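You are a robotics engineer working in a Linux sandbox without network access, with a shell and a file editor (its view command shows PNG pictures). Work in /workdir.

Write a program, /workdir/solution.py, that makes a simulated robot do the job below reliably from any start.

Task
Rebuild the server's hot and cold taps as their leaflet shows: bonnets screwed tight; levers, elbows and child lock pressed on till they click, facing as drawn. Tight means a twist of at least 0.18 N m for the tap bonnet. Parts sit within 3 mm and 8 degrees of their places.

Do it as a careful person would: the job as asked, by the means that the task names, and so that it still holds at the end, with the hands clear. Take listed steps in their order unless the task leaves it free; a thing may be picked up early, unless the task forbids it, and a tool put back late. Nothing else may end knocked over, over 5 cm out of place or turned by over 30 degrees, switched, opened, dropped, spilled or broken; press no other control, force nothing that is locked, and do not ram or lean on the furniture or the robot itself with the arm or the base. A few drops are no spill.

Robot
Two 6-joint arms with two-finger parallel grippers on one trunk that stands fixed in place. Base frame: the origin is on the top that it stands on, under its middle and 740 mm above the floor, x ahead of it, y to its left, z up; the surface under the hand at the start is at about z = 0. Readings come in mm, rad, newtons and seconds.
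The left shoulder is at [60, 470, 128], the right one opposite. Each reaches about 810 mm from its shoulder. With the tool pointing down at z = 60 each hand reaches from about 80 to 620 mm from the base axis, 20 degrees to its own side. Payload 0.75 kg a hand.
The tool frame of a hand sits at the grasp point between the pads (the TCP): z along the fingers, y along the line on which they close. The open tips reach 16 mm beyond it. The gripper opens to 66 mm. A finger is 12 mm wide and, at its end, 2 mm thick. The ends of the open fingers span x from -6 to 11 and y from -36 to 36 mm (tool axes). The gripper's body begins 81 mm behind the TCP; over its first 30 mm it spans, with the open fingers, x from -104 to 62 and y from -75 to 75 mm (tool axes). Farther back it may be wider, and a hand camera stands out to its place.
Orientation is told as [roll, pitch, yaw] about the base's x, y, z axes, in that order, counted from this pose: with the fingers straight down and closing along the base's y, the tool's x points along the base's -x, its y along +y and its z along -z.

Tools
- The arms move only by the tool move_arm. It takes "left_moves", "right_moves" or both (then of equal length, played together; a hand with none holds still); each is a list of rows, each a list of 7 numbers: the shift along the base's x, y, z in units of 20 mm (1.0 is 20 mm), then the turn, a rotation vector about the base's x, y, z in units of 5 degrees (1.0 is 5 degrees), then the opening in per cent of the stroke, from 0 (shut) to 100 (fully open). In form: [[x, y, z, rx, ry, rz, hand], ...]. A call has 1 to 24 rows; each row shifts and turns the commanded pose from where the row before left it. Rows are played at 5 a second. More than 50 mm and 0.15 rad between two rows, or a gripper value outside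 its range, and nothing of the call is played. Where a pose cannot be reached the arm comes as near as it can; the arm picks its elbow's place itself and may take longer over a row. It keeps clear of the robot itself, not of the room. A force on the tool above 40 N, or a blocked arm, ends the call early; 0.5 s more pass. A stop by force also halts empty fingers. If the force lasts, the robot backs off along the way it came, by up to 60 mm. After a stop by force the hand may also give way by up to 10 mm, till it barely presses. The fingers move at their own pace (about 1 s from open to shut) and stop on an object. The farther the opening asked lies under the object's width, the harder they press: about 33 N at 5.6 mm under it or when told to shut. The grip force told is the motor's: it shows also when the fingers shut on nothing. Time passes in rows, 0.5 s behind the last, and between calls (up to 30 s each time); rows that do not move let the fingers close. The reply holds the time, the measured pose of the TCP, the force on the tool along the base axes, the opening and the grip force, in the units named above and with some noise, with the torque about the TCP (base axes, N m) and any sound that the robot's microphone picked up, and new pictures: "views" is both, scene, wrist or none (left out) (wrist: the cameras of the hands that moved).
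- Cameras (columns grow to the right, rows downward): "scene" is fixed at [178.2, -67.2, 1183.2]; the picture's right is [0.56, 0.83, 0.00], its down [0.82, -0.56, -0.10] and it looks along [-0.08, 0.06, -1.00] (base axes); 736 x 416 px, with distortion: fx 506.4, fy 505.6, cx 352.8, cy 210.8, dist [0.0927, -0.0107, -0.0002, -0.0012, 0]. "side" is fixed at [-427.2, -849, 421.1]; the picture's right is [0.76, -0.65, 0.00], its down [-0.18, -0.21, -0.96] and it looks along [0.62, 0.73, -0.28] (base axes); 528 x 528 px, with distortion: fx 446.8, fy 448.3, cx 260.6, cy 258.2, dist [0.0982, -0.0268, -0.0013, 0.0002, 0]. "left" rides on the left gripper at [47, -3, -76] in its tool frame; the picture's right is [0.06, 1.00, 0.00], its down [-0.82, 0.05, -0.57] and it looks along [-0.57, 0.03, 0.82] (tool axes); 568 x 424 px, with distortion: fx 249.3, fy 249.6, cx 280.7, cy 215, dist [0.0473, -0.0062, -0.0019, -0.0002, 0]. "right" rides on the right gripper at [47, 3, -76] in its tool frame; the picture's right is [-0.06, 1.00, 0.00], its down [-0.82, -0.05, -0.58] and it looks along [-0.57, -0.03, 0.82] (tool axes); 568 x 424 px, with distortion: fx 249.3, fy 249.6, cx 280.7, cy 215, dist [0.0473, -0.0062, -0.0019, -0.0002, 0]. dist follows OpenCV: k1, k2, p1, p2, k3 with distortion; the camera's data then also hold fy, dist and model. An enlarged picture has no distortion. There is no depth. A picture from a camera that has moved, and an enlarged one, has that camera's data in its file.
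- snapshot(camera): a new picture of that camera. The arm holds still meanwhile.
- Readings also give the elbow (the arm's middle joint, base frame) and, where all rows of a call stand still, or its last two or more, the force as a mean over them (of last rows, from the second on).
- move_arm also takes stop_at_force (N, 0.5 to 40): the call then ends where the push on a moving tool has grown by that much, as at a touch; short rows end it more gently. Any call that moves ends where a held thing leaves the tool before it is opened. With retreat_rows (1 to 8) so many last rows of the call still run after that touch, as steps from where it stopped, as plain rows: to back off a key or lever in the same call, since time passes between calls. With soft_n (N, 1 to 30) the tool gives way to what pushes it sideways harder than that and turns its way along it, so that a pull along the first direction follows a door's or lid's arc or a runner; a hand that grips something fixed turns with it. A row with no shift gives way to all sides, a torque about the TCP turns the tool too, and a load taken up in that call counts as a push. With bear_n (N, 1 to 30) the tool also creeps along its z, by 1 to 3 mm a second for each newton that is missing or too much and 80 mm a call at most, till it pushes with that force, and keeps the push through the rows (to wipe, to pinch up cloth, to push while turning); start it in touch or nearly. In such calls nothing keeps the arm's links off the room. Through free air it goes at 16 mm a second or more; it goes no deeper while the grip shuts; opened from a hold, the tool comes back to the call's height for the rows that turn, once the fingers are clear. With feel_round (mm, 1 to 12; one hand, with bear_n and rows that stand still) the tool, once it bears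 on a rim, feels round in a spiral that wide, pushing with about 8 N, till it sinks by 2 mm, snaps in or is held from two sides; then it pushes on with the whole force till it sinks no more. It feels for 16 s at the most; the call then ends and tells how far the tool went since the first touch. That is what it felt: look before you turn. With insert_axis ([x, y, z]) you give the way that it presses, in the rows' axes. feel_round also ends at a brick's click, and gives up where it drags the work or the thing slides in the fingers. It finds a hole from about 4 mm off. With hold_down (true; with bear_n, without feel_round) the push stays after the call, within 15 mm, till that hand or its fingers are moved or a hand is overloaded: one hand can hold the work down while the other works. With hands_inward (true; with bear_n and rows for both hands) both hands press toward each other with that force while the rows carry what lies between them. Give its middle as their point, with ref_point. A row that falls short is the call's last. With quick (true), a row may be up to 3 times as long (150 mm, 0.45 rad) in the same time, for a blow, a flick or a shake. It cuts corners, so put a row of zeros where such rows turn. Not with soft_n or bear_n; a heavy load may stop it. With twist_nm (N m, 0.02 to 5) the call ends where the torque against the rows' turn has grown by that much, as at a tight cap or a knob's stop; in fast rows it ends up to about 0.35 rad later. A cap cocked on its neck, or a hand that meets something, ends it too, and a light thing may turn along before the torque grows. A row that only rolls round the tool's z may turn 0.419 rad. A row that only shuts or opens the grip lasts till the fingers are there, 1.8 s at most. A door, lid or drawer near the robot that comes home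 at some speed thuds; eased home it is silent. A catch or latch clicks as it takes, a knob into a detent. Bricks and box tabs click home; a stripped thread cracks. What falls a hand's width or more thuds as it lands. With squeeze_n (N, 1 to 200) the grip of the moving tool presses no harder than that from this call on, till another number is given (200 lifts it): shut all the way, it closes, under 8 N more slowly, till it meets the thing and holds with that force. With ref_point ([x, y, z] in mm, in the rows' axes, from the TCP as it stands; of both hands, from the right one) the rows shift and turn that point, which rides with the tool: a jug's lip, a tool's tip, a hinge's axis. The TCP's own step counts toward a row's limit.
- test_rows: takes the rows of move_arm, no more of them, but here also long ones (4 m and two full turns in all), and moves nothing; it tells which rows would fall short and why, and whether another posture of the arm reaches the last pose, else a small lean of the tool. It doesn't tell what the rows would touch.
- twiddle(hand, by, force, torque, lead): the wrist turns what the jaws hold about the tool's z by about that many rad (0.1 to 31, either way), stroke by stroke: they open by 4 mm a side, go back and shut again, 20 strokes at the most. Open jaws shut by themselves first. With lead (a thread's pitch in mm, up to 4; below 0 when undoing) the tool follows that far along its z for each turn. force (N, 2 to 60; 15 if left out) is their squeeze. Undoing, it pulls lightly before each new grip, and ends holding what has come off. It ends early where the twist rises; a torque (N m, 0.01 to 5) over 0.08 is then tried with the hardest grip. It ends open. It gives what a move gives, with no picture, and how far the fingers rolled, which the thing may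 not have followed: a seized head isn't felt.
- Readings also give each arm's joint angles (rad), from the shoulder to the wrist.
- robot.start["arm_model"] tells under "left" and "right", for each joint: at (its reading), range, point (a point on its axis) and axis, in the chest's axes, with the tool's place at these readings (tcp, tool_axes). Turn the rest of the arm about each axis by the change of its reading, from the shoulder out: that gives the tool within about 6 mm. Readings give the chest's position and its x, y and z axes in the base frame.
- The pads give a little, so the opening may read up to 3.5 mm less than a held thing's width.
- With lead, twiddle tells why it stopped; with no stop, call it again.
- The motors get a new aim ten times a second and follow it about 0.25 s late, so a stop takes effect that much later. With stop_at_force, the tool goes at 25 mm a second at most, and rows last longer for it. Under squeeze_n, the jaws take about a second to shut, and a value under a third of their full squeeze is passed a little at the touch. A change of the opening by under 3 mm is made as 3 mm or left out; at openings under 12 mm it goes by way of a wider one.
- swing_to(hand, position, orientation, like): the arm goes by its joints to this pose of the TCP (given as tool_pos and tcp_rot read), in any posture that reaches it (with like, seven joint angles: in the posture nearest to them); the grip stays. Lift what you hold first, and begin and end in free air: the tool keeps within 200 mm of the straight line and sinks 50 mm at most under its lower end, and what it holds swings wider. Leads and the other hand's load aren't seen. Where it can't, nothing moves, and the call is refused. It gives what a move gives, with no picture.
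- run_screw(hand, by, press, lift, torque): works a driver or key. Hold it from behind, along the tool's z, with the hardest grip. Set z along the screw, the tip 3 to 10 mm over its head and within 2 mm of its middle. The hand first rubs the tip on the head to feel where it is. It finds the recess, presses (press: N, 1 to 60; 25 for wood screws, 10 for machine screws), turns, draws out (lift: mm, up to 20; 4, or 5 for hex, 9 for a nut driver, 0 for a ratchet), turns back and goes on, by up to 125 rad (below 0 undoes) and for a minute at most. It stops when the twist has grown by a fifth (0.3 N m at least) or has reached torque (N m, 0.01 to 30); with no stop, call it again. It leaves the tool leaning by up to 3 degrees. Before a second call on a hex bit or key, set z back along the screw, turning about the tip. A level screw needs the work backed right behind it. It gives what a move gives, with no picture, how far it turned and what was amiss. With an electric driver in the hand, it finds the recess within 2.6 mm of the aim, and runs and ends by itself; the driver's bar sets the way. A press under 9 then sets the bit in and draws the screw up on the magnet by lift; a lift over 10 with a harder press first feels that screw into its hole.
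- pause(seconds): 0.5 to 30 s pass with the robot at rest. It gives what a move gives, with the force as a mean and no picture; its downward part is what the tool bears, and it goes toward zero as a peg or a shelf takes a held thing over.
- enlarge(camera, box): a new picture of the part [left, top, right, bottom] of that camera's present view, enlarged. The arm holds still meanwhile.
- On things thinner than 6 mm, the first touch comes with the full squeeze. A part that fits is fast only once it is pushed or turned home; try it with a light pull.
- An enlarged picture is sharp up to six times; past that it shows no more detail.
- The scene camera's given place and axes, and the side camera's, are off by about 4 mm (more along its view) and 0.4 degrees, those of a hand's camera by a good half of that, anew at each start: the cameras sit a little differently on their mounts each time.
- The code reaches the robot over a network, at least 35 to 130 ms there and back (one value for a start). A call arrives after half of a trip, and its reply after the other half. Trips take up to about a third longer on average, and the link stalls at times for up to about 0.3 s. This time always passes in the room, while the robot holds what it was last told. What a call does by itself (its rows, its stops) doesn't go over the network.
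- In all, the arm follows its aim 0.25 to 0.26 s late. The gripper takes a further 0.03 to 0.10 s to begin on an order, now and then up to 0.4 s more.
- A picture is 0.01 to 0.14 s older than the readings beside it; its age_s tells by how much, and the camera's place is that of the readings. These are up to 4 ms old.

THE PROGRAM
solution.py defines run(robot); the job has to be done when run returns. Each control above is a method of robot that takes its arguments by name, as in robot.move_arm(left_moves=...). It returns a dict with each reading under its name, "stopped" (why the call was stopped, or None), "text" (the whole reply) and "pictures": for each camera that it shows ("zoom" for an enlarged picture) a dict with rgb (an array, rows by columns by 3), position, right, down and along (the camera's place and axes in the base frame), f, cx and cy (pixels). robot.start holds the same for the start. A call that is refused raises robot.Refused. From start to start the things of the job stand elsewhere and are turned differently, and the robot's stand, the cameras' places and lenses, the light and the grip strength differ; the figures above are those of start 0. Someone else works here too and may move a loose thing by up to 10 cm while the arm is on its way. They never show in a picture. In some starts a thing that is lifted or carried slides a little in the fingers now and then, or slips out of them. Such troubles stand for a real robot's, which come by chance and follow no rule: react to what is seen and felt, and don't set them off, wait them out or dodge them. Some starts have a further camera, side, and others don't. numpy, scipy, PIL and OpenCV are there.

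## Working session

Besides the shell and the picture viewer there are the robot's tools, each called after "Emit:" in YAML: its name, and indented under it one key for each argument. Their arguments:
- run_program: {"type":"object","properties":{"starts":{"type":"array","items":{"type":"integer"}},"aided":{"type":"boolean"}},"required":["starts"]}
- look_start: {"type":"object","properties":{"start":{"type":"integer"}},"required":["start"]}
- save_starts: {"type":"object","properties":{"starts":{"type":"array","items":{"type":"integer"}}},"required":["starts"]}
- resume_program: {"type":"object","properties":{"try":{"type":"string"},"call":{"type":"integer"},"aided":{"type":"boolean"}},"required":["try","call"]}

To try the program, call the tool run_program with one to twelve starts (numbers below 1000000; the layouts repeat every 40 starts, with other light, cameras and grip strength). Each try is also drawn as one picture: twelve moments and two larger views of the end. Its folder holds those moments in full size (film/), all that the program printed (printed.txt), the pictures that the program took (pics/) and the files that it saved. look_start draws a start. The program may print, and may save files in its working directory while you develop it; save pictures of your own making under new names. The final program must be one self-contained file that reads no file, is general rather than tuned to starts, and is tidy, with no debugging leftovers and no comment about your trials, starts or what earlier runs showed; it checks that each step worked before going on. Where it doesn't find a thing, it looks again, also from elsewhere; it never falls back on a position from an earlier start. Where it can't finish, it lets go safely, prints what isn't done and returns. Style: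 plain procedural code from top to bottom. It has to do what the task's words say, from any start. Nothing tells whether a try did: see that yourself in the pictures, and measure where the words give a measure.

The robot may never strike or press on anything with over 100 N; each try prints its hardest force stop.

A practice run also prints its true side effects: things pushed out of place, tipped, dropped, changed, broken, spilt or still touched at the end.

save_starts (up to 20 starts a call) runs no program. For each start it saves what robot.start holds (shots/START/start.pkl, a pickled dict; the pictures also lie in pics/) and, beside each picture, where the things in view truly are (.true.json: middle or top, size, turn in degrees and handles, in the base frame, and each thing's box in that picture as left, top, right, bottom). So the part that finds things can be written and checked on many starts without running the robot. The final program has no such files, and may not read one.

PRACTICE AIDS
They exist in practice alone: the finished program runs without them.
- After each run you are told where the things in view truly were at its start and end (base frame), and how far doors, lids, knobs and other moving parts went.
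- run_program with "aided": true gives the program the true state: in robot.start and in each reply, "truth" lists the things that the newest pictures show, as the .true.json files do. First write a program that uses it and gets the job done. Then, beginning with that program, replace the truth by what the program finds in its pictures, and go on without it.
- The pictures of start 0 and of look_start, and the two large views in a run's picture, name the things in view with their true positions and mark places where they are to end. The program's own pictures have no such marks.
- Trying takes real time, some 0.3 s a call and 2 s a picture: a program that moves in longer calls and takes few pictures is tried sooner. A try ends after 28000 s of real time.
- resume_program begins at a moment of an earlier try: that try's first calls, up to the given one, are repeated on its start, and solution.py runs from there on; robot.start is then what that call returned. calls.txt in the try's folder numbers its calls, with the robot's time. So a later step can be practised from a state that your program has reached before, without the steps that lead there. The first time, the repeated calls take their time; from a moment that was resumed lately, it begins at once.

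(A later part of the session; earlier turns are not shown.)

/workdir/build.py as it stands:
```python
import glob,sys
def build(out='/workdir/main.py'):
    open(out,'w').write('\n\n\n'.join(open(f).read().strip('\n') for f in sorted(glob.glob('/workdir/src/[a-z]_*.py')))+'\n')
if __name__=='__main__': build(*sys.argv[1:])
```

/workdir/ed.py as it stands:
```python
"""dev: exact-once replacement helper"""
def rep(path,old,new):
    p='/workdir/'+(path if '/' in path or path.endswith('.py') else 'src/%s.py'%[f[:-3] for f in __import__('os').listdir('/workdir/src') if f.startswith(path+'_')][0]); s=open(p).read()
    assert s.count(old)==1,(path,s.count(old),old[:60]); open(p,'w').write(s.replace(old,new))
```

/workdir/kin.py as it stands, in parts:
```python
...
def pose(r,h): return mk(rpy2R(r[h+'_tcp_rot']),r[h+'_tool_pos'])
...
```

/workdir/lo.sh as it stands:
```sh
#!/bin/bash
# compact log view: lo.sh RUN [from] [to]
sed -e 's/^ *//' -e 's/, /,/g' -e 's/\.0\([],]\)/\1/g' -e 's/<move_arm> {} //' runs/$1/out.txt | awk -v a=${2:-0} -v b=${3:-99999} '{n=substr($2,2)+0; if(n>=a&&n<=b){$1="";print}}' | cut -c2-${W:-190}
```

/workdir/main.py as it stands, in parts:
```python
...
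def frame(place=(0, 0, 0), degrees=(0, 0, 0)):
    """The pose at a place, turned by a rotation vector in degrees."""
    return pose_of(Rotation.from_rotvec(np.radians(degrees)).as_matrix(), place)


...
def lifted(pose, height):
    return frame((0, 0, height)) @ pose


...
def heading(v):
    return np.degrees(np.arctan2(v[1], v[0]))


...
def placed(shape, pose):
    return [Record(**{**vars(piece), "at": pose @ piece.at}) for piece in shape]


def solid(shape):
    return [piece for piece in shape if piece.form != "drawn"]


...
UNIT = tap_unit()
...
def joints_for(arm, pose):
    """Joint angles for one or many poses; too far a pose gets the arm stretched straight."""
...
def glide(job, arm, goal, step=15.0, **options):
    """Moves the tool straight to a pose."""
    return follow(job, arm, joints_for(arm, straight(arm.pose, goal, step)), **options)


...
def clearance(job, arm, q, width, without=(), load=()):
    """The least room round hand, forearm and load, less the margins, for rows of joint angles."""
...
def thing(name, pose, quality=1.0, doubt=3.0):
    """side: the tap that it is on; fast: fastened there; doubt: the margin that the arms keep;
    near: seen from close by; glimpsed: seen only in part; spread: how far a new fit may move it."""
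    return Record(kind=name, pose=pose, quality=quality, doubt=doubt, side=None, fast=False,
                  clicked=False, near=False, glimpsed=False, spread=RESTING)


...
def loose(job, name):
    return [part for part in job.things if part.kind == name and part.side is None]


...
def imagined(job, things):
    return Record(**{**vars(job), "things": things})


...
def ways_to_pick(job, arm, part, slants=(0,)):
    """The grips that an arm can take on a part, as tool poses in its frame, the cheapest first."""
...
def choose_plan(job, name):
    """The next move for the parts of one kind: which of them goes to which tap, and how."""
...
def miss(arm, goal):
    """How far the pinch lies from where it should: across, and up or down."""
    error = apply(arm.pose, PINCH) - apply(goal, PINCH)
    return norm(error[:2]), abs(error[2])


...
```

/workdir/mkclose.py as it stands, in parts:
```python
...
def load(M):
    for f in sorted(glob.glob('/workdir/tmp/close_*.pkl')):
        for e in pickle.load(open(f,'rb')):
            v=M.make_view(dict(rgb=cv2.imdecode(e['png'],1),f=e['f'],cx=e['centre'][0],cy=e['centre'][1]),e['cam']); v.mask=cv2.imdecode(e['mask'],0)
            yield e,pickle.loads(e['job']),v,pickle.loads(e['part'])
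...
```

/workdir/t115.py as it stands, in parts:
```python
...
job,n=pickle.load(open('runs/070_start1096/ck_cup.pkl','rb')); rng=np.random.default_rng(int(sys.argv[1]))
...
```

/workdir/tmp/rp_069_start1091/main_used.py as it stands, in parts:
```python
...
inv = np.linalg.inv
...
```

```bash
cd /workdir && cat src/j_handling.py; grep CALIB runs/073_start1103/out.txt
```

```text
# ---------------------------------------------------------------------------------- handling

def miss(arm, goal):
    """How far the pinch lies from where it should: across, and up or down."""
    error = apply(arm.pose, PINCH) - apply(goal, PINCH)
    return norm(error[:2]), abs(error[2])


def settle(job, arm, goal, across=0.7, along=1.2):
    """Corrects the tool's place a few times. Tells whether it ends at least fairly near."""
    for _ in range(5):
        if np.less(miss(arm, goal), (across, along)).all() or not glide(job, arm, goal, 6.0):
            break
    return np.less(miss(arm, goal), (across + 1.5, along + 2)).all()


def withdraw(job, arm, height=35):
    glide(job, arm, lifted(arm.pose, height), 8)
    if not arm.order_known:
        renew_order(job, arm)


def let_go(job, arm, opening, height=35):
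    """Takes the strain off the arm, opens the fingers and lifts the hand."""
    set_grip(job, arm, arm.opening)
    set_grip(job, arm, opening)
    job.in_hand = None
    withdraw(job, arm, height)


def look_at_part(job, arm, part, reach, in_front=()):
    """Fits a loose part anew in a close picture. Tells whether it is still there."""
    shape, middle = SHAPES[part.kind], place_of(part)
    view = hand_view(job, arm, round_about(middle, footprint(part.kind) / 2 + 15 + reach))
    view = without_unit(job, view, middle) if by_the_unit(job, part) else view
    screens = unit_pieces(job) + list(in_front)
    screens += block_pieces(job) if part.kind != "ring" else []
    pose = part.pose
    if part.kind == "spring" and pose[2, 2] < 0.5:
        pose, reach = on_glitter(view, pose, reach), 1.5
    found = locate(view, shape, [pose], reach, 0.6, part.spread, screens)
    if found.quality < 0.7:
        poses = [lifted(pose, height) for height in (-7, -3.5, 3.5, 7)
                 if heights_of(shape, pose)[0] + height > -4.5]
        spread = np.maximum(part.spread, (0, 0, 2.5, 1, 1, 0))
        other = locate(view, shape, poses, reach, 0.6, spread, screens, keep=4)
        found = other if other.quality > found.quality + 0.12 else found
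    if found.quality < (0.3 if colour_share(view, part.kind, found.pose, screens) > 0.2 else 0.55):
        return False
    part.pose = found.pose
    return True


def held_shapes(arm, plan):
    """Rubber is flattened between the fingers, to their opening and what the pads give."""
    shares = {min((arm.width + give) / plan.way.width, 1) for give in (0.5, 1.4, 2.3)}
    return [placed(SHAPES[plan.part.kind], inv(plan.held) @ np.diag([1, share, 1, 1]) @ plan.held)
            for share in (shares if KINDS[plan.part.kind].soft else [1])]


def look_in_hand(job, plan, more=()):
    """Fits the held part anew: it may have slid between the pads, or swung about them.
    Returns the picture, which also shows some more points, or None if the part is gone."""
    arm, part = plan.arm, plan.part
    about = arm.pose @ frame(PINCH)
    points = apply(arm.pose @ plan.held, inner_points(SHAPES[part.kind]))
    view = hand_view(job, arm, np.vstack([points, round_about(about[:3, 3], 28), *more]))
    scale, widths = scale_at(view, about[:3, 3]), (5, 4, 2.5, 1.5, 1, 1)
    spin, spins = (1.5, [0]) if KINDS[part.kind].round else (4, [-10, 0, 10])
    narrow, wide = (1, 0.3, 1.5, 1.5, 3, spin), (2, 0.6, 2.5, 2, 5, spin + 0.5)
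    found, shape = max(((fit(view, shape, arm.pose @ plan.held, about, narrow, None, widths, 0.6),
                         shape) for shape in held_shapes(arm, plan)), key=lambda x: x[0].quality)
    if found.quality < 0.72 * plan.quality:
        trials, merit = [], max(found.quality + 0.08, 0.42)
        for angle, depth, turn in product(range(-32, 33, 8), (-5, 0, 5), spins):
            pose = about @ frame((0, 0, depth), (0, angle, turn)) @ frame(-PINCH) @ plan.held
            score, shift = best_shift(view, shape, pose, 4 * scale, max(1, round(scale / 2)), 1.0)
            trials.append((score, swung(view, pose, about[:3, 3], shift)))
        for _, pose in sorted(trials, key=lambda trial: -trial[0])[:3]:
            other = fit(view, shape, pose, about, wide, None, widths, 0.6)
            moved = six_of(inv(plan.held) @ inv(arm.pose) @ other.pose)
            worth = other.quality - 0.2 * norm(moved[3:]) - 0.012 * norm(moved[:3])
            if worth > merit:
                found, merit = other, worth
    if found.quality < 0.35 or arm.width < 0.4 * plan.way.width:
        return None
    plan.held, plan.quality = inv(arm.pose) @ found.pose, (plan.quality + found.quality) / 2
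    return view


def close_on(job, plan):
    """Shuts the fingers on the part, which centres it between them."""
    arm, part = plan.arm, plan.part
    shut(job, arm, KINDS[part.kind].squeeze)
    plan.held, plan.quality = inv(arm.pose) @ part.pose, 0.75
    plan.held[1, 3] -= apply(plan.held @ plan.way.grip, PINCH)[1]
    job.in_hand = plan


def pick(job, plan):
    """Takes up a part. Tells whether it is in the hand."""
    arm, part, way = plan.arm, plan.part, plan.way
    take_turn(job, arm)
    hover = hover_height(part, way.grip)
    top = heights_of(SHAPES[part.kind], part.pose)[1] - apply(part.pose @ way.grip, PINCH)[2]
    plan.start = part.pose @ way.grip
    above = joints_for(arm, lifted(plan.start, hover))
    done = travel(job, arm, above, way.width + ROOM_FOR_FINGERS)
    for height, reach in ((top + 8, 12), (1.5, 4)):
        if done and not look_at_part(job, arm, part, reach):
            job.failed_grips.append((plan.start, 2))
            part.near = False
            withdraw(job, arm, 15)
            return False
        plan.start = part.pose @ way.grip
        done = done and glide(job, arm, lifted(plan.start, height), 6)
    if not (done and settle(job, arm, plan.start)):
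        job.failed_grips.append((plan.start, 4 if done else 20))
        part.near = False
        withdraw(job, arm, hover)
        return False
    close_on(job, plan)
    forget(job, [part])
    for height, step in ((12, 3), (hover, 8)):
        glide(job, arm, lifted(plan.start, height), step)
    if look_in_hand(job, plan):
        return True
    job.failed_grips.append((plan.start, 4))
    put_back(job, plan)
    return False


def put_back(job, plan):
    """Lets go of whatever is in the hand where the part was taken up, and counts it as lost."""
    arm, part = plan.arm, plan.part
    if holds_something(job, arm):
        above = lifted(plan.start, hover_height(part, plan.way.grip))
        there = norm(miss(arm, above)) < 10
        if there or travel(job, arm, joints_for(arm, above), load=load_of(plan)):
            glide(job, arm, lifted(plan.start, 3), 5, free=False)
    let_go(job, arm, plan.way.width + ROOM_FOR_FINGERS)
    job.dropped.add(part.kind)
    job.things.append(thing(part.kind, part.pose))


def load_of(plan):
    return covering_balls(placed(SHAPES[plan.part.kind], plan.held), 3)


def carry(job, plan):
    """Brings the held part over its target. Returns the pose that it is to get, or None."""
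    arm, target = plan.arm, plan.target
    for _ in range(4):
        held = plan.held
        costs = goal_costs(job, arm, plan.part, inv(held), arm.width, target, 10)
        if costs.min() == np.inf:
            break
        goal = target.poses[costs.argmin()]
        above = target.above[costs.argmin()] @ inv(held) @ KINDS[plan.part.kind].cant
        arrived = travel(job, arm, joints_for(arm, above), load=load_of(plan))
        plan.view = look_in_hand(job, plan, [round_about(goal[:3, 3], 70)])
        if plan.view is None:
            break
        if arrived and norm(six_of(inv(held) @ plan.held)[3:]) < 0.12:
            return goal
    return None


def stir_down(job, arm, start, goal, radius, rows=20):
    """Lowers the tool in small circles, so that the held part's edge doesn't stick on a rim."""
    share = np.arange(1, rows + 1) / rows
    angle, size = np.arange(rows) * 2 * np.pi / 5, radius * np.minimum(1, 2 * (1 - share))
    places = start[:3, 3] + np.outer(share, goal[:3, 3] - start[:3, 3])
    places[:, :2] += size[:, None] * np.c_[np.cos(angle), np.sin(angle)]
    path = joints_for(arm, pose_of(np.tile(goal[:3, :3], (rows, 1, 1)), places))
    return follow(job, arm, path, free=False)


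def feel_way_in(job, arm):
    """Lets the hand feel round till the held part sinks onto its post."""
    play(job, arm, [arm.order] * 3, bear_n=6, feel_round=4, insert_axis=[0, 0, -1])
    renew_order(job, arm)


def lower(job, plan, goal, attempt):
    """Lowers the held part onto its tap, aiming by what the hand's camera shows.
    Returns how far the tool stays over its goal, or None if the part is gone."""
    arm, spec, point = plan.arm, KINDS[plan.part.kind], goal[:3, 3]

    def aim(height):
        screens = placed(SHAPES[plan.part.kind], arm.pose @ plan.held)
        lead = spec.lead * unit(np.cross(arm.pose[:3, 1], [0, 0, -1]))
        lead += spec.short * unit((arm.shoulder - point) * [1, 1, 0])
        seen = unit_shift(job, plan.view, point, screens) @ goal
        return frame(lead + [0, 0, height - spec.let_go]) @ seen @ inv(plan.held) @ spec.cant

    for height in sorted({spec.clear + 4, spec.mouth + 4}, reverse=True):
        glide(job, arm, aim(height), 6)
        if spec.by_feel:
            shut(job, arm, 25)
        plan.view = look_in_hand(job, plan, [round_about(point, 40)])
        if plan.view is None:
            return None
    start = aim(spec.mouth + 1.5)
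    glide(job, arm, start, 3)
    settle(job, arm, start, 0.5, 1.5)
    end = lifted(start, spec.let_go - spec.mouth - 1.5)
    if spec.by_feel and attempt and angle_between(goal[:3, 0], job.unit[:3, 0]) < 3:
        feel_way_in(job, arm)
    elif spec.stir:
        stir_down(job, arm, start, end, spec.stir + 0.35 * attempt)
    else:
        glide(job, arm, end, 1)
        settle(job, arm, end, 0.45, 0.9)
    return apply(arm.pose, PINCH)[2] - apply(end, PINCH)[2]


def insert(job, plan):
    """Puts the held part on its tap, lifting it for another try where it sticks on an edge.
    Tells whether it was let go there."""
    arm, spec = plan.arm, KINDS[plan.part.kind]
    for attempt in range(3):
        goal = carry(job, plan)
        if goal is None:
            break
        clicks = job.clicks
        gap = lower(job, plan, goal, attempt)
        if gap is not None and (gap < 3.2 or (attempt == 2 and not (spec.top and gap > 6))):
            plan.part.pose, plan.part.clicked = arm.pose @ plan.held, job.clicks > clicks
            let_go(job, arm, max(arm.width, plan.way.width) + spec.opens)
            return True
        withdraw(job, arm, spec.clear + 8 - spec.let_go)
    return False


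def put_down(job, plan):
    """Puts the held part down on the top. Tells whether it got there."""
    goal = carry(job, plan)
    if goal is None:
        return False
    arm, part, pose = plan.arm, plan.part, goal @ inv(plan.held)
    glide(job, arm, lifted(pose, 6), 6)
    settle(job, arm, lifted(pose, 6), 2, 1.5)
    glide(job, arm, lifted(pose, -0.5), 1.5, free=False)
    let_go(job, arm, plan.way.width + ROOM_FOR_FINGERS + 4, 45)
    job.dropped.add(part.kind)
    job.things.append(thing(part.kind, goal))
    return True


def way_out(job, plan, spring):
    """The level shift that takes a hooked spring to where there is the most room round it."""
    arm, shifts = plan.arm, np.vstack([far * level_ways(10) for far in (25, 40, 55)])
    ends, load = place_of(spring) + shifts, covering_balls(placed(SHAPES["stem"], plan.held), 1.5)
    rooms = [clearance(job, arm, joints_for(arm, straight(arm.pose, frame(shift) @ arm.pose, 5)),
                       arm.width, [spring], load).min() for shift in shifts]
    free = np.min([distance_to(piece, ends + [0, 0, height])
                   for piece, _ in obstacles(job, [spring]) for height in (40, 70)], 0)
    plate = placed(UNIT, job.unit)[1]
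    beyond = (np.abs(apply(inv(plate.at), ends)) - plate.half)[:, :2].max(1)
    merits = (np.minimum(free, 40) + 10 * np.minimum(rooms, 0) - norm(shifts, axis=1) / 10
              - np.select([beyond < -10, beyond < 14], [0, 40], 20))
    return shifts[merits.argmax()]


def hook_out(job, plan):
    """Puts the held stem's end into a spring and draws that into the open."""
    arm, spring, goal = plan.arm, plan.target.hooked, carry(job, plan)
    if goal is None:
        return False
    in_spring = inv(frame(spring.pose[:3, 3])) @ goal

    def aim(back):
        return frame(spring.pose[:3, 3]) @ in_spring @ frame((0, 0, back)) @ inv(plan.held)

    found = True
    for back, reach in ((35, 8), (16, 3)):
        glide(job, arm, aim(back), 6)
        found = found and look_in_hand(job, plan) and look_at_part(
            job, arm, spring, reach, placed(SHAPES["stem"], arm.pose @ plan.held))
    if found and settle(job, arm, aim(13), 0.5, 1.5) and glide(job, arm, aim(0), 2):
        shift = way_out(job, plan, spring)
        spring.pose = frame(shift + 2 * unit(shift)) @ spring.pose
        glide(job, arm, aim(0), 2.5)
        spring.pose = frame(-2 * unit(shift)) @ spring.pose
        glide(job, arm, aim(0), 1)
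    for back, step in ((16, 2), (75, 8)):
        glide(job, arm, aim(back), step)
    spring.near = False
    return True


def move_part(job, plan):
    """Carries out a plan. Tells whether the part was let go at its target."""
    if not pick(job, plan):
        return False
    if plan.target.hooked and hook_out(job, plan):
        plan.target = tap_target(job, "stem", wanted(job, "stem")[0])
    if not plan.target.hooked and (insert if plan.target.side else put_down)(job, plan):
        return True
    job.failed_grips.append((plan.start, 3))
    put_back(job, plan)
    return False
  50.6 #32 CALIB True [246.6, 42.6, 0.0] [[-0.1, 0.3, 0.1, 2.3, -0.4, 6.3], [-1.9, -0.3, 0.5, 4.4, -0.6, -4.3]]
```

```bash
cd /workdir && W=190 ./lo.sh 073_start1098 520 660; echo; W=190 ./lo.sh 073_start1106 262 360
```

```text
#522 held q0.85 w36.6 d [0.3,-0.1,-0.3] [0,0,0] pic81
#524 held q0.80 w36.6 d [0.1,-0,-0.2] [0,0,0] pic82
#526 held q0.77 w36.6 d [-0.2,0.1,0.4] [0,0,0] pic83
#533 lowered True us q0.77 [-0.1,0.4,-0.3] from [-0.3,-0.4,0] to [0,-0.5,-0.3] dF [-5,-8,8] w36.6 lean 15
#542 INSPECT bonnet -1 False q1.05 col0.12 [-0.1,-0.2,6.3] tilt0 turn14 us q0.82 [0.1,0.3,0.2] pic84 TRUE [342,42] z[77,100] yaw89 tilt0
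#548 INSPECT spring -1 False q0.81 col0.12 [-1.1,-0.1,1.7] tilt0 turn0 us q0.62 [-0.4,0.5,0.6] pic85 TRUE [342,43] z[73,89] yaw143 tilt1
#554 INSPECT stem -1 False q0.84 col0.16 [-0.1,0.5,0.4] tilt0 turn0 us q0.68 [-0.1,0.3,0.4] pic86 TRUE [342,42] z[56,108] yaw159 tilt1
#560 INSPECT cup -1 False q0.75 col0.00 [-0.6,-0.2,1.2] tilt0 turn0 us q0.61 [-0.2,0.7,0.8] pic87 TRUE [342,42] z[50,70] yaw171 tilt0
#560 STRAYS bonnet
#563 INSPECT bonnet -1 True q0.77 col0.61 [-0.5,-0.3,6.2] tilt1 turn0 us q0.77 [-0.4,0.3,0.2] pic88 TRUE [342,42] z[77,100] yaw89 tilt0
#574 down on bonnet left h16.7 roll140 True us q0.86 [-0.2,-1,-1.3]
#578 twist 140..-140 lag 0.009 w35.4 [0.37,0.24,0.09] [-1.7,1.3,-0.9]
#584 INSPECT bonnet -1 True q0.74 col0.96 [-0.5,0,4.3] tilt0 turn0 us q0.85 [0.1,-0.3,-1.1] pic89 TRUE [342,42] z[76,99] yaw178 tilt0
#593 down on bonnet left h14.8 roll140 True us q0.87 [-0.5,-0.8,-1]
#596 twist 140..-140 lag 0.001 w36.3 [0.15,0.14,0.03] [1.3,0.3,-2]
#602 INSPECT bonnet -1 True q0.72 col0.92 [-0.5,-0,2.9] tilt0 turn0 us q0.85 [0.5,-0.2,-0.7] pic90 TRUE [342,42] z[74,97] yaw-99 tilt0
#609 down on bonnet left h13.4 roll140 True us q0.88 [-0.2,-1.1,-1]
#612 twist 140..-140 lag 0.002 w36.3 [0.39,0.02,0.01] [0.5,0.6,-3.8]
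#618 INSPECT bonnet -1 True q0.72 col1.00 [-0.5,0,1.3] tilt0 turn0 us q0.84 [0.1,-0.4,-0.7] pic91 TRUE [342,42] z[73,96] yaw-19 tilt0
#625 down on bonnet left h11.8 roll140 True us q0.89 [-0.5,-1,-1]
#627 twist 140..15 lag 0.003 w35.7 [-0.07,-0.07,0.02] [0.3,0.8,-0.2]
#633 INSPECT bonnet -1 True q0.70 col0.92 [-0,0.3,0.5] tilt1 turn0 us q0.87 [0.2,-0.1,-0.9] pic92 TRUE [342,42] z[72,95] yaw-143 tilt0
#643 down on bonnet left h11.0 roll140 True us q0.88 [-0.2,-1,-1]
#648 twist 125..120 lag 0.012 w35.1 [0.26,0.34,0.01] [-0.4,0,0.2]

#263 held q0.77 w12.2 d [-0.3,0,0.2] [0,1,0] pic50
#265 held q0.68 w12.2 d [-0.1,-0,0.3] [0,-1,0] pic51
#267 lowered True us q0.73 [-0.9,0.8,-0.7] from [0.3,-0.2,-0.3] to [1.5,-1.9,9.7] dF [1,-4,9] w12.6 lean 47
#267 STUCK spring 9.7 attempt 0
#272 held q0.71 w12.2 d [-1.5,-0.1,-4.8] [0,-6,0] pic52
#274 held q0.55 w12.2 d [-0,0.1,0.2] [0,1,0] pic53
#278 lowered True us q0.71 [1.6,0.3,-0.1] from [-0.1,0.3,-0.3] to [-0.3,0.9,-0.1] dF [9,-8,4] w12.6 lean 42
#287 INSPECT spring -1 False q0.84 col0.52 [1.3,1.2,17.1] tilt0 turn-149 us q0.85 [-0.4,-0.5,0.5] pic54 TRUE [343,138] z[73,89] yaw113 tilt0
#290 INSPECT stem -1 True q0.84 col1.00 [-0.1,0.9,1.2] tilt0 turn0 us q0.80 [-0.2,-0.2,-0.7] pic55 TRUE [342,43] z[56,108] yaw-58 tilt0
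#290 STRAYS spring
#299 INSPECT spring -1 False q1.00 col1.00 [0,0,0] tilt0 turn0 us q0.78 [-0.9,1,0.2] pic56 TRUE [343,138] z[73,89] yaw113 tilt0
#318 SEARCHED ['spring'] missing [] ['spring[273,68,6] q0.83 up0.0']
#322 closer spring[273,68,6] q0.83 up0.0 -> ['spring[275,69,6] q0.73 up0.0n'] pic57
#322 == spring[275,69,6] q0.73 up0.0n side None left cost 10.4 0.5 sort [0,98,0] q [-1.1,0.6,1.4,-0,1.3,-0.1]
#325 look True q0.60 col0.77 d [0,-3,0] pic58
#327 look True q0.49 col0.83 d [-0.5,0.5,0.1] pic59
#334 grip w12.2 f9.2 miss [1.9,1.1]
#337 held q0.66 w12.2 d [-0.2,0,0.2] [0,-1,0] pic60
#341 held q0.78 w12.2 d [0.2,-0,1] [0,9,0] pic61
#345 held q0.80 w12.2 d [0,0,-0.4] [0,2,0] pic62
#350 put down [33,116,6] TRUE [35,120] z[-3,15] yaw120 tilt90
#353 closer spring[40,120,7] q1.00 up0.0 -> ['spring[40,118,7] q0.90 up0.0n'] pic63
#353 == spring[40,118,7] q0.90 up0.0n side -1 left cost 6.6 4.2 sort [0,-45,0] q [-1.2,0.2,2.4,-1.2,0.8,-0.8]
#357 look True q0.64 col0.56 d [1.5,0.6,-0] pic64
#359 look True q0.61 col0.60 d [0.4,0.1,-0.1] pic65
```

```bash
cd /workdir && cat src/k_fastening.py src/l_job.py
```

```text
# --------------------------------------------------------------------------------- fastening

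STIFFNESS = np.array([43, 265, 227, 10, 37, 10.4])
THREAD_PITCH = 2.0
ROLL_RANGE = 140.0


def inspect(job, arm, part, side, height):
    """Fits a part on a tap anew, if need be from a second side. Tells whether it was seen."""
    point, finds = seat_of(job, part.kind, side, max(KINDS[part.kind].seat + 10, 78))[:3, 3], []
    for anew in (False, True):
        if all(found.quality < 0.6 for found in finds) and go_look(job, arm, point, 65, anew):
            view = hand_view(job, arm, round_about(point, 45 if KINDS[part.kind].round else 60))
            finds.append(find_on_tap(job, view, part, side, height))
    found = max(finds, key=lambda found: found.quality, default=None)
    if found is None or found.quality < (0.6 if KINDS[part.kind].grey else 0.45):
        return False
    part.pose, part.quality = found.pose, found.quality
    return True


def find_on_tap(job, view, part, side, height):
    """The best fit of a part on a tap: upright near some height, or else perched at any slant."""
    spec, shape = KINDS[part.kind], SHAPES[part.kind]
    turn = 0 if spec.round else turn_of(job, part)
    others = imagined(job, [other for other in job.things if other is not part])
    expected = seat_of(job, part.kind, side, height, turn)
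    shift = unit_shift(others, view, apply(expected, middle_of(shape)), placed(shape, expected))
    view.pose = inv(shift) @ view.pose
    screens = placed(UNIT, job.unit) + fitted_pieces(others)
    poses = [seat_of(job, part.kind, side, height + up, turn + more) for up in (0, -1, 1)
             for more in ((0,) if spec.round else range(-40, 41, 8))]
    spread = (0.4, 0.4, 2, 1.5, 1.5, 1) if spec.round else (1, 1, 2, 3, 3, 5)
    if part.kind == "spring":
        return locate(view, shape, poses, 1.5, 0.6, (1, 1, 1, 4, 4, 1), screens, keep=3)
    found = locate(view, shape, poses, 0, 0.6, spread, screens, keep=3)
    if not spec.round and found.quality < 0.75:
        poses = [seat_of(job, part.kind, side, height, turn + more) for more in range(48, 313, 8)]
        other = locate(view, shape, poses, 0, 0.6, spread, screens, keep=3)
        found = other if other.quality > found.quality + 0.05 else found
    if not spec.round and found.quality < 0.75:
        turn = heading((inv(job.unit) @ found.pose)[:3, 0])
        poses = [seat_of(job, part.kind, side, height, turn + more) @ swing((0, 0, 5), 14 * axis)
                 for more in (-10, 0, 10) for axis in level_ways(30)]
        other = locate(view, shape, poses, 2, 0.6, (1.5, 1.5, 2, 8, 8, 8), screens, keep=6)
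        found = other if other.quality > found.quality + 0.08 else found
    if spec.round and colour_share(view, part.kind, found.pose, screens) > 0.6 and (
            colour_outside(view, part.kind, found.pose) < 0.1):
        found.quality = max(found.quality, 0.7)
    if found.quality < 0.7:
        top, tilts, reach = ((RIM_Z, (14, 27, 38), 5) if part.kind == "ring"
                             else (spec.mouth, (10, 25, 40, 60), 9))
        poses = [seat_of(job, part.kind, side, top - down, turn)
                 @ swing(middle_of(shape), tilt * axis)
                 for down in (0, 6) for tilt in tilts for axis in level_ways(30)]
        perched = locate(view, shape, poses, reach, 0.7, PERCHED, screens, keep=6)
        if perched.quality > max(found.quality + 0.04 + reach / 100, 0.55):
            found = perched
    if colour_share(view, part.kind, found.pose, screens) < 0.4:
        found.quality -= 0.28
    return found


def sits(job, part, side, rise):
    """Whether a part is on its tap's axis, at most by some height over its seat."""
    off = inv(seat_of(job, part.kind, side)) @ part.pose
    return norm(off[:2, 3]) < 3 and off[2, 3] < rise and angle_between(off[:3, 2], [0, 0, 1]) < 9


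def turn_of(job, part):
    return heading((inv(job.unit) @ part.pose)[:3, 0])


def rise_of(job, part):
    """How far a part on a tap stands over its seat."""
    return (inv(job.unit) @ part.pose)[2, 3] - KINDS[part.kind].seat


def over(arm, point, roll, in_tool=PINCH):
    """The tool on a point, as upright as the arm's reach allows."""
    for lean in range(0, 30, 2):
        if joints_for(arm, pointing(arm, point + [0, 0, 25], lean, 0, in_tool))[2] > 0.45:
            break
    return pointing(arm, point, lean, roll, in_tool)


def come_down_on(job, arm, part, height, roll, opening, in_tool=PINCH):
    """Brings the tool to some height on a fitted part's axis. Returns that point, or None."""
    point = seat_of(job, part.kind, part.side)[:3, 3] + [0, 0, height]
    top = max(heights_of(SHAPES[part.kind], part.pose)[1], 108 * (part.kind == "bonnet"))
    above = np.array([0, 0, top + 14 - point[2]])
    take_turn(job, arm)
    if not travel(job, arm, joints_for(arm, over(arm, point + above, roll, in_tool)), opening):
        return None
    point = apply(unit_shift(job, hand_view(job, arm, round_about(point, 60)), point), point)
    goal = over(arm, point, roll, in_tool)
    for rise in (min(above[2], 18) / 2, 0):
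        glide(job, arm, lifted(goal, rise), 5)
    if settle(job, arm, goal):
        return point
    withdraw(job, arm)
    return None


def twist(job, arm, point, first, last, sink=0.0):
    """Rolls the tool about the upright through a point. Returns by how much the wrist then lags."""
    count = int(abs(last - first) / 7.5) + 1
    poses = [over(arm, point - [0, 0, sink * share], first + (last - first) * share)
             for share in np.arange(1, count + 1) / count]
    path = joints_for(arm, np.array(poses))
    follow(job, arm, path, free=False)
    return path[-1, 5] - arm.q[5]


def screw_down(job, part):
    """Runs a bonnet down with a light grip, then tightens it in small steps with a hard one."""
    arm = nearest_arm(job, part.pose[:3, 3])
    for _ in range(10):
        rise = rise_of(job, part)
        free_turn = min((rise - 0.6) / THREAD_PITCH * 360, 2 * ROLL_RANGE)
        point = come_down_on(job, arm, part, rise + 10.5, ROLL_RANGE, 46)
        if point is None:
            continue
        tight = False
        if free_turn > 40:
            shut(job, arm, 12)
            sink = free_turn / 360 * THREAD_PITCH
            twist(job, arm, point, ROLL_RANGE, ROLL_RANGE - free_turn, sink)
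        else:
            shut(job, arm, 200)
            roll, lags = ROLL_RANGE, [0.0]
            while not tight and roll > -ROLL_RANGE:
                step = 5 if lags[-1] < 0.015 else 1.5
                lags.append(twist(job, arm, point, roll, roll - step))
                roll, tight = roll - step, lags[-1] > 0.04 or min(lags[-5:]) > 0.025
                point = point - [0, 0, step / 360 * THREAD_PITCH]
        let_go(job, arm, 46)
        if not inspect(job, arm, part, part.side, KINDS["bonnet"].seat + rise - 1):
            return False
        if tight:
            return rise_of(job, part) < 1.5
    return False


def push_ring_down(job, arm, part):
    """Pushes a ring that sticks on the tap's neck down to its seat, a finger on either side."""
    roll = (heading(part.pose[:3, 2]) - heading(part.pose[:3, 3] - arm.shoulder)) % 180 - 90
    height = heights_of(SHAPES["ring"], part.pose)[1] + 2 - KINDS["ring"].seat
    point = come_down_on(job, arm, part, height, roll, 31, TIP)
    if point is not None:
        start = over(arm, point, roll, TIP)
        stir_down(job, arm, start, lifted(start, 7 - height), 1.0)
        withdraw(job, arm, 40)


def level_ring(job, arm, part, pull):
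    """Takes a ring that hangs askew on the rim lightly by its sides, and eases it over the rim,
    pulling it some way toward its high side."""
    low = unit(part.pose[:3, 2] * [1, 1, 0])
    axis, tilt = np.cross([0, 0, 1], low), angle_between(part.pose[:3, 2], [0, 0, 1])
    roll = (heading(low) - heading(part.pose[:3, 3] - arm.shoulder) + 90) % 180 - 90
    middle, seat = place_of(part), seat_of(job, "ring", part.side)[:3, 3]
    point = come_down_on(job, arm, part, middle[2] - seat[2], roll, 44, PINCH - [0, 0, 1.5])
    if point is None:
        return
    upright, off_axis = over(arm, point, roll, PINCH - [0, 0, 1.5]), (middle - seat) @ low

    def holding(aside, height, slope):
        return (frame(aside * low + [0, 0, height - middle[2]])
                @ swing(point, (slope - tilt / 2) * axis) @ upright)

    glide(job, arm, holding(off_axis, middle[2], tilt), 2)
    settle(job, arm, holding(off_axis, middle[2], tilt))
    set_grip(job, arm, 35.4, squeeze_n=200)
    stages = [arm.pose, holding(0.3 - pull, RIM_Z + 0.8, 9), holding(-pull, RIM_Z - 2.5, 0),
              holding(0, 73, 0)]
    path = np.vstack([straight(a, b, 1.0, 2.0) for a, b in zip(stages, stages[1:])])
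    follow(job, arm, joints_for(arm, path), free=False)
    let_go(job, arm, 44, 45)


def seat_ring(job, part):
    """Works a ring down its tap's neck. Tells whether it lies on its seat."""
    arm = nearest_arm(job, part.pose[:3, 3])
    for attempt in range(8):
        if sits(job, part, part.side, 2):
            return True
        if angle_between(part.pose[:3, 2], [0, 0, 1]) > (19 if attempt % 2 == 0 else 12):
            level_ring(job, arm, part, (0.6, 1.6, 2.6, 1.1)[attempt % 4])
        else:
            push_ring_down(job, arm, part)
        if not inspect(job, arm, part, part.side, KINDS["ring"].seat):
            return False
    return sits(job, part, part.side, 3)


def pull_loose(job, arm):
    """Grips a part that has clicked on, and pulls till it gives."""
    shut(job, arm, 200)
    start = arm.pose
    for height in range(4, 20, 3):
        if arm.pose[2, 3] < start[2, 3] + 3:
            glide(job, arm, lifted(start, height), 3, free=False)


def facing_right(job, part):
    return KINDS[part.kind].round or abs(turn_of(job, part)) < (5.5 if part.clicked else 2.5)


def align(job, part):
    """Turns a lever or an elbow on its post till it faces as drawn."""
    spec, arm = KINDS[part.kind], nearest_arm(job, part.pose[:3, 3])
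    way = spec.holds[0]
    for _ in range(4):
        if facing_right(job, part):
            return True
        turn = turn_of(job, part)
        last = heading(job.unit[:3, 0]) - heading(part.pose[:3, 3] - arm.shoulder)
        last = min(last + np.arange(-360, 361, 180), key=lambda roll: abs(roll + 0.6 * turn))
        first, last = last + turn, np.clip(last, -160, 160)
        height = rise_of(job, part) + way.frames[0][2, 3]
        point = come_down_on(job, arm, part, height, first, way.width + 12)
        if point is not None:
            if part.clicked:
                pull_loose(job, arm)
                point, part.clicked = point + [0, 0, 2.5], False
            else:
                shut(job, arm, min(spec.squeeze, 10))
            twist(job, arm, point, first, last)
            let_go(job, arm, way.width + 12)
            part.pose = part.pose @ frame(degrees=(0, 0, last - first))
        if not (inspect(job, arm, part, part.side, spec.seat + 1)
                and sits(job, part, part.side, 5.5)):
            return False
    return abs(turn_of(job, part)) < 6


def press(job, part):
    """Pushes on a part, harder each time, till it clicks. Tells whether it bore the fingers."""
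    arm, (height, opening) = nearest_arm(job, part.pose[:3, 3]), KINDS[part.kind].top
    point = come_down_on(job, arm, part, height + 4, 0, opening, TIP)
    if point is None:
        return False
    clicks = job.clicks
    touching = glide(job, arm, over(arm, point - [0, 0, 6], 0, TIP), 1.5, free=False)
    orders = joints_for(arm, arm.order)
    nudged = tool_pose(arm, arm.q + 1e-4 * np.eye(6)) @ np.r_[TIP, 1]
    per_newton = (apply(arm.pose, TIP)[2] - nudged[:, 2]) / 0.1 / STIFFNESS
    for force in (20, 30, 38, 46):
        if touching and job.clicks == clicks:
            shares = np.array([0.4, 0.7, 0.9, 1, 1, 1, 1, 1, 1, 0.5, 0])[:, None]
            touching = play(job, arm, tool_pose(arm, orders + shares * force * per_newton))
    part.clicked, borne = job.clicks > clicks, apply(arm.pose, TIP)[2] > point[2] - 11
    withdraw(job, arm, 25)
    return borne


def press_home(job, part):
    """Turns a part as drawn and presses it till it clicks, or has borne every push on its seat."""
    spec, arm, pushes = KINDS[part.kind], nearest_arm(job, part.pose[:3, 3]), 0
    for _ in range(4):
        if not align(job, part):
            return False
        if not part.clicked:
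            pushes += press(job, part)
        seen = inspect(job, arm, part, part.side, spec.seat + 1 - part.clicked)
        if not (seen or part.clicked):
            return False
        part.clicked = part.clicked or (pushes >= 3 and sits(job, part, part.side, 1.3))
        if part.clicked and facing_right(job, part):
            return True
    return False


def fasten(job, part):
    """Does what a part on its tap still needs. Tells whether it is home."""
    if part.kind == "bonnet":
        return screw_down(job, part)
    if part.kind == "ring":
        return seat_ring(job, part)
    return KINDS[part.kind].top is None or press_home(job, part)


# ----------------------------------------------------------------------------------- the job

def note_on_tap(job, arm, part, side):
    """Looks whether a part lies on a tap, and notes how: in its place or perched."""
    spec = KINDS[part.kind]
    rise = 6 if part.kind == "bonnet" else 1 if spec.top else 0
    if not inspect(job, arm, part, side, spec.seat + rise):
        job.dropped.add(part.kind)
        return False
    forget(job, [other for other in loose(job, part.kind)
                 if norm(place_of(other) - place_of(part)) < 20])
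    job.things.append(part)
    if sits(job, part, side, rise + 4.5) or part.kind == "ring":
        part.side, part.doubt = side, 0.5
    else:
        part.side, part.spread, part.near, part.quality = None, PERCHED, True, 1.5
    return True


def check_tap(job, arm, part, side):
    """Notes a part that was left on a tap. If it is gone, spring and stem may have gone with it:
    they count as lost where the part under them is seen."""
    if note_on_tap(job, arm, part, side) or part.kind not in ("spring", "ring", "bonnet"):
        return
    inner = [other for name in ("spring", "stem", "cup") for other in job.things
             if other.kind == name and other.side == side]
    for other in inner:
        if inspect(job, arm, other, side, KINDS[other.kind].seat):
            return
        forget(job, [other])
        job.dropped.add(other.kind)
    job.things += inner


def look_for_strays(job, arm, name):
    """A part that got away may have come to lie on a tap."""
    for side in wanted(job, name):
        note_on_tap(job, arm, thing(name, seat_of(job, name, side)), side)


def bring_part(job, name):
    """Makes the next move with the loose parts of one kind, or first has a close look at them.
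    Tells whether there is such a move."""
    plan = choose_plan(job, name)
    unsure = [plan.part, plan.target.hooked] if plan else likeliest(job, name)
    unsure = [part for part in unsure if part and not part.near]
    if unsure:
        look_closer(job, unsure[0], plan and plan.arm)
    elif plan is None:
        return False
    elif move_part(job, plan):
        if plan.target.side:
            check_tap(job, plan.arm, plan.part, plan.target.side)
    elif plan.held is not None and norm((plan.arm.pose - job.unit)[:2, 3]) < 150:
        look_for_strays(job, plan.arm, plan.part.kind)
    return True


def kinds_to_do(job):
    return [name for name, spec in KINDS.items()
            if sum(part.kind == name and part.fast for part in job.things) < len(spec.sides)]


def assemble(job):
    """Fits and fastens the parts in the leaflet's order. Returns why it had to give up, if so."""
    steps, setbacks, searches = Counter(), Counter(), Counter()
    while kinds_to_do(job):
        name = kinds_to_do(job)[0]
        part = next((p for p in job.things if p.kind == name and p.side and not p.fast), None)
        steps[name] += 1
        if steps[name] > 50 or setbacks[name] > 3:
            return f"The {name} could not be fitted."
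        if part:
            part.fast = fasten(job, part)
            if not part.fast:
                setbacks[name] += 1
                forget(job, [part])
                check_tap(job, nearest_arm(job, place_of(part)), part, part.side)
        elif loose(job, name):
            if not bring_part(job, name):
                setbacks[name] += 1
                forget(job, loose(job, name))
                job.dropped.add(name)
        elif searches[name] < 6:
            searches[name] += 1
            look_for_strays(job, job.arms[searches[name] % 2], name)
            if missing(job, [name]):
                search(job, [name], searches[name] > 1)
        else:
            return f"The {name} was not found."
    return None


def prepare(job):
    """Measures cameras and arms, and finds the things. Tells whether the tap unit is among them."""
    for arm in job.arms:
        measure_mount(arm, make_view(job.robot.start["pictures"][arm.hand]))
        renew_order(job, arm)
        high, parked = drawn_in(arm.q[0]), drawn_in(0.3 * arm.side)
        follow(job, arm, np.vstack([joint_line(arm, arm.q, high), joint_line(arm, high, parked)]))
    if not (find_fixtures(job) and calibrate(job)):
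        return False
    for arm in job.arms:
        park(job, arm)
    job.scene = align_scene(job)
    for everywhere in (False, True):
        if missing(job, KINDS):
            search(job, list(KINDS), everywhere)
    return True


def stand_back(job):
    """Lets go of whatever is still held, and parks the arms."""
    if job.in_hand:
        put_back(job, job.in_hand)
    for arm in job.arms:
        if arm.opening == 0 and arm.width > 1.5:
            let_go(job, arm, arm.width + ROOM_FOR_FINGERS)
        park(job, arm)


def run(robot):
    """Does the job, tells what isn't done, and takes the hands away."""
    job = Record(robot=robot, arms=[make_arm(robot.start, hand) for hand in HANDS], unit=None,
                 things=[], scene=None, scene_shift=np.eye(4), dropped=set(), found_empty=[],
                 failed_grips=[], clicks=0, in_hand=None)
    take_readings(job, robot.start)
    try:
        hindrance = assemble(job) if prepare(job) else "The tap unit was not found."
    except (robot.Refused, ValueError) as trouble:
        hindrance = f"The work was broken off: {trouble}."
    if hindrance:
        print(hindrance, "Not done:", ", ".join(kinds_to_do(job)))
    else:
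        print("Both taps are rebuilt.")
    try:
        stand_back(job)
    except robot.Refused as trouble:
        print(f"The arms could not be parked: {trouble}")
```

```bash
cd /workdir && cat > tmp/e.py <<'EOF'
from ed import rep
rep('e','''        found += [(piece, 0.5) for piece in placed(UNIT, job.unit) if piece.form != "drawn"]''',
'''        found += [(Record(**{**vars(piece), "rounding": 0.0}), 0.5)
                  for piece in solid(placed(UNIT, job.unit))]''')
rep('j','''        plan.start = part.pose @ way.grip
        done = done and glide(job, arm, lifted(plan.start, height), 6)
''','''        plan.start = part.pose @ way.grip
        goal = lifted(plan.start, height)
        done = done and glide(job, arm, goal, 6) and miss(arm, goal)[1] < 8
''')
EOF
./py tmp/e.py && python build.py && cat mkat.py && cat t115.py | head -40
```

```text
"""dev: replay a run offline; store the job as it is before the calls after N1,N2..., and all hand views"""
import sys,pickle,harness as H,devrun
run,Ns=sys.argv[1],sorted(map(int,sys.argv[2:])); d='/workdir/runs/'+run; M=devrun.load_main(d+'/main_used.py')
rb=H.Replay(d,open('/dev/null','w')); H.STATE['n']=0; box={}; tr=M.take_readings; hv=M.hand_view
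def t(job,r): box['job']=job; return tr(job,r)
M.take_readings=t
def dump(name,*more):
    job=box['job']; r=job.robot; job.robot=None; pickle.dump((job,H.STATE['n'],*more),open(d+'/%s_%d.pkl'%(name,H.STATE['n']),'wb')); job.robot=r
def h(job,arm,*a):
    v=hv(job,arm,*a)
    if H.STATE['n'] in Ns: dump('view',v,arm.hand)
    return v
M.hand_view=h
class R:
    start=rb.start; Refused=rb.Refused
    def __getattr__(s,name):
        if H.STATE['n'] in Ns: dump('at')
        if H.STATE['n']>=Ns[-1]: print('done',run); sys.exit()
        return getattr(rb,name)
M.run(R())
import pickle,main as M,numpy as np,time,sys
job,n=pickle.load(open('runs/070_start1096/ck_cup.pkl','rb')); rng=np.random.default_rng(int(sys.argv[1]))
base=[t for t in job.things if t.kind not in M.KINDS or t.kind=='lock']
for name,rest in eval(sys.argv[2]):
    for k in range(4):
        job.things=[t for t in base if t.kind!=name]; spots=M.table_spots(job); spots=spots[(np.abs(spots[:,1])<350)&(spots[:,0]<450)&(spots[:,0]>-20)]
        spots=[s for s in spots if min(M.distance_to(p,s) for p,_ in M.obstacles(job))>45]
        s=spots[rng.integers(len(spots))]*[1,1,0]
        if name=='lock' and k==0: s=np.array([92,342,0])
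        part=M.thing(name,M.frame(s,(0,0,rng.uniform(0,360)))@M.resting(name,rest)); out=[]
        for step in range(4):
            job.things=[t for t in base if t.kind!=name]+[part]; t0=time.time(); plan=M.choose_plan(job,name)
            if not plan: out.append('NONE'); break
            out.append('%s c%.1f %s side %s %ds'%(plan.arm.hand,plan.cost,np.round(plan.way.sort).tolist(),plan.target.side,time.time()-t0))
            if plan.target.side: break
            c=M.goal_costs(job,plan.arm,part,plan.way.grip,plan.way.width,plan.target); part=M.thing(name,plan.target.poses[c.argmin()]); out[-1]+=' ->up%.1f'%part.pose[2,2]
        print(name,s[:2],out,flush=True)
```

```bash
cd /workdir && ./py mkat.py 073_start1103 152 170 && cat > t116.py <<'EOF'
import pickle,main as M,numpy as np,sys
for n in (152,170):
    job,_=pickle.load(open('runs/073_start1103/at_%d.pkl'%n,'rb'))
    stem=M.loose(job,'stem')[0]
    print(np.round((M.inv(job.unit)@stem.pose)[:3,3],1))
    for shift in ((0,0,0),(1.6,0.6,0)):
        st=M.thing('stem',M.frame(shift)@stem.pose); job2=M.imagined(job,[t for t in job.things if t is not stem]+[st])
        for arm in job.arms:
            ways=M.ways_to_pick(job2,arm,st)
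            for w in ways[:4]:
                p=st.pose@w.grip
                print(shift,arm.hand,'%.2f'%w.cost,np.round(w.sort),'closing heading %.0f'%M.heading(p[:3,1]),'z',np.round(p[:3,2],2),'room %.1f'%M.clearance(job2,arm,M.joints_for(arm,p)[None],15,[st])[0])
        plan=M.choose_plan(job2,'stem'); print('PLAN',plan.arm.hand,plan.cost,plan.way.sort,plan.target.side)
EOF
./py t116.py
```

```text
done 073_start1103
[ 31.7 -79.1   4. ]
(0, 0, 0) left 2.41 [1. 0. 0.] closing heading -75 z [ 0.  0. -1.] room 0.7
(0, 0, 0) left 2.43 [ 1. -8.  0.] closing heading 105 z [ 0.13  0.03 -0.99] room 0.5
(0, 0, 0) left 2.61 [1. 0. 0.] closing heading 105 z [ 0.  0. -1.] room -0.0
(0, 0, 0) left 2.77 [ 1. -8.  0.] closing heading -75 z [-0.12 -0.03 -0.99] room 0.1
(0, 0, 0) right 2.14 [ 1. -8.  0.] closing heading 105 z [ 0.13  0.03 -0.99] room 0.5
(0, 0, 0) right 2.34 [1. 0. 0.] closing heading 105 z [ 0.  0. -1.] room -0.0
(0, 0, 0) right 2.90 [1. 0. 0.] closing heading -75 z [ 0.  0. -1.] room 0.7
(0, 0, 0) right 3.28 [ 1. -8.  0.] closing heading -75 z [-0.12 -0.03 -0.99] room 0.1
PLAN right 2.2022609255467804 (1, np.float64(-7.5), 0) -1
(1.6, 0.6, 0) left 4.14 [1. 0. 0.] closing heading -75 z [ 0.  0. -1.] room -0.4
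(1.6, 0.6, 0) left 4.40 [ 1. -8.  0.] closing heading 105 z [ 0.13  0.03 -0.99] room -0.5
(1.6, 0.6, 0) left 6.11 [ 1. -8.  0.] closing heading -75 z [-0.12 -0.03 -0.99] room -0.9
(1.6, 0.6, 0) left 7.01 [1. 8. 0.] closing heading -75 z [ 0.13  0.03 -0.99] room -1.2
(1.6, 0.6, 0) right 5.07 [ 1. -8.  0.] closing heading 105 z [ 0.13  0.03 -0.99] room -0.5
(1.6, 0.6, 0) right 5.61 [1. 0. 0.] closing heading -75 z [ 0.  0. -1.] room -0.4
(1.6, 0.6, 0) right 6.60 [ 1. -8.  0.] closing heading -75 z [-0.12 -0.03 -0.99] room -0.9
(1.6, 0.6, 0) right 7.45 [1. 8. 0.] closing heading -75 z [ 0.13  0.03 -0.99] room -1.2
PLAN left 4.1521285604761555 (1, np.float64(0.0), 0) -1
[ 33.2 -79.3   4.5]
(0, 0, 0) left 2.67 [1. 0. 0.] closing heading -75 z [ 0.01 -0.01 -1.  ] room 0.1
(0, 0, 0) left 5.13 [ 1. -8.  0.] closing heading -75 z [-0.12 -0.04 -0.99] room -0.6
(0, 0, 0) left 6.27 [1. 8. 0.] closing heading -75 z [ 0.13  0.02 -0.99] room -1.0
(0, 0, 0) left 6.63 [ 1. -8.  0.] closing heading 105 z [ 0.13  0.02 -0.99] room 0.0
(0, 0, 0) right 3.77 [1. 0. 0.] closing heading -75 z [ 0.01 -0.01 -1.  ] room 0.1
(0, 0, 0) right 5.61 [ 1. -8.  0.] closing heading -75 z [-0.12 -0.04 -0.99] room -0.6
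(0, 0, 0) right 6.71 [1. 8. 0.] closing heading -75 z [ 0.13  0.02 -0.99] room -1.0
(0, 0, 0) right 7.30 [ 1. -8.  0.] closing heading 105 z [ 0.13  0.02 -0.99] room 0.0
PLAN left 2.679334290192129 (1, np.float64(0.0), 0) -1
(1.6, 0.6, 0) left 5.34 [1. 0. 0.] closing heading -75 z [ 0.01 -0.01 -1.  ] room -0.7
(1.6, 0.6, 0) left 6.00 [1. 8. 0.] closing heading -75 z [ 0.13  0.02 -0.99] room -0.9
(1.6, 0.6, 0) left 9.35 [ 1. -8.  0.] closing heading 105 z [ 0.13  0.02 -0.99] room -0.8
(1.6, 0.6, 0) right 6.72 [1. 0. 0.] closing heading -75 z [ 0.01 -0.01 -1.  ] room -0.7
(1.6, 0.6, 0) right 6.74 [1. 8. 0.] closing heading -75 z [ 0.13  0.02 -0.99] room -0.9
(1.6, 0.6, 0) right 9.96 [ 1. -8.  0.] closing heading 105 z [ 0.13  0.02 -0.99] room -0.8
PLAN left 5.350155543048764 (1, np.float64(0.0), 0) -1
```

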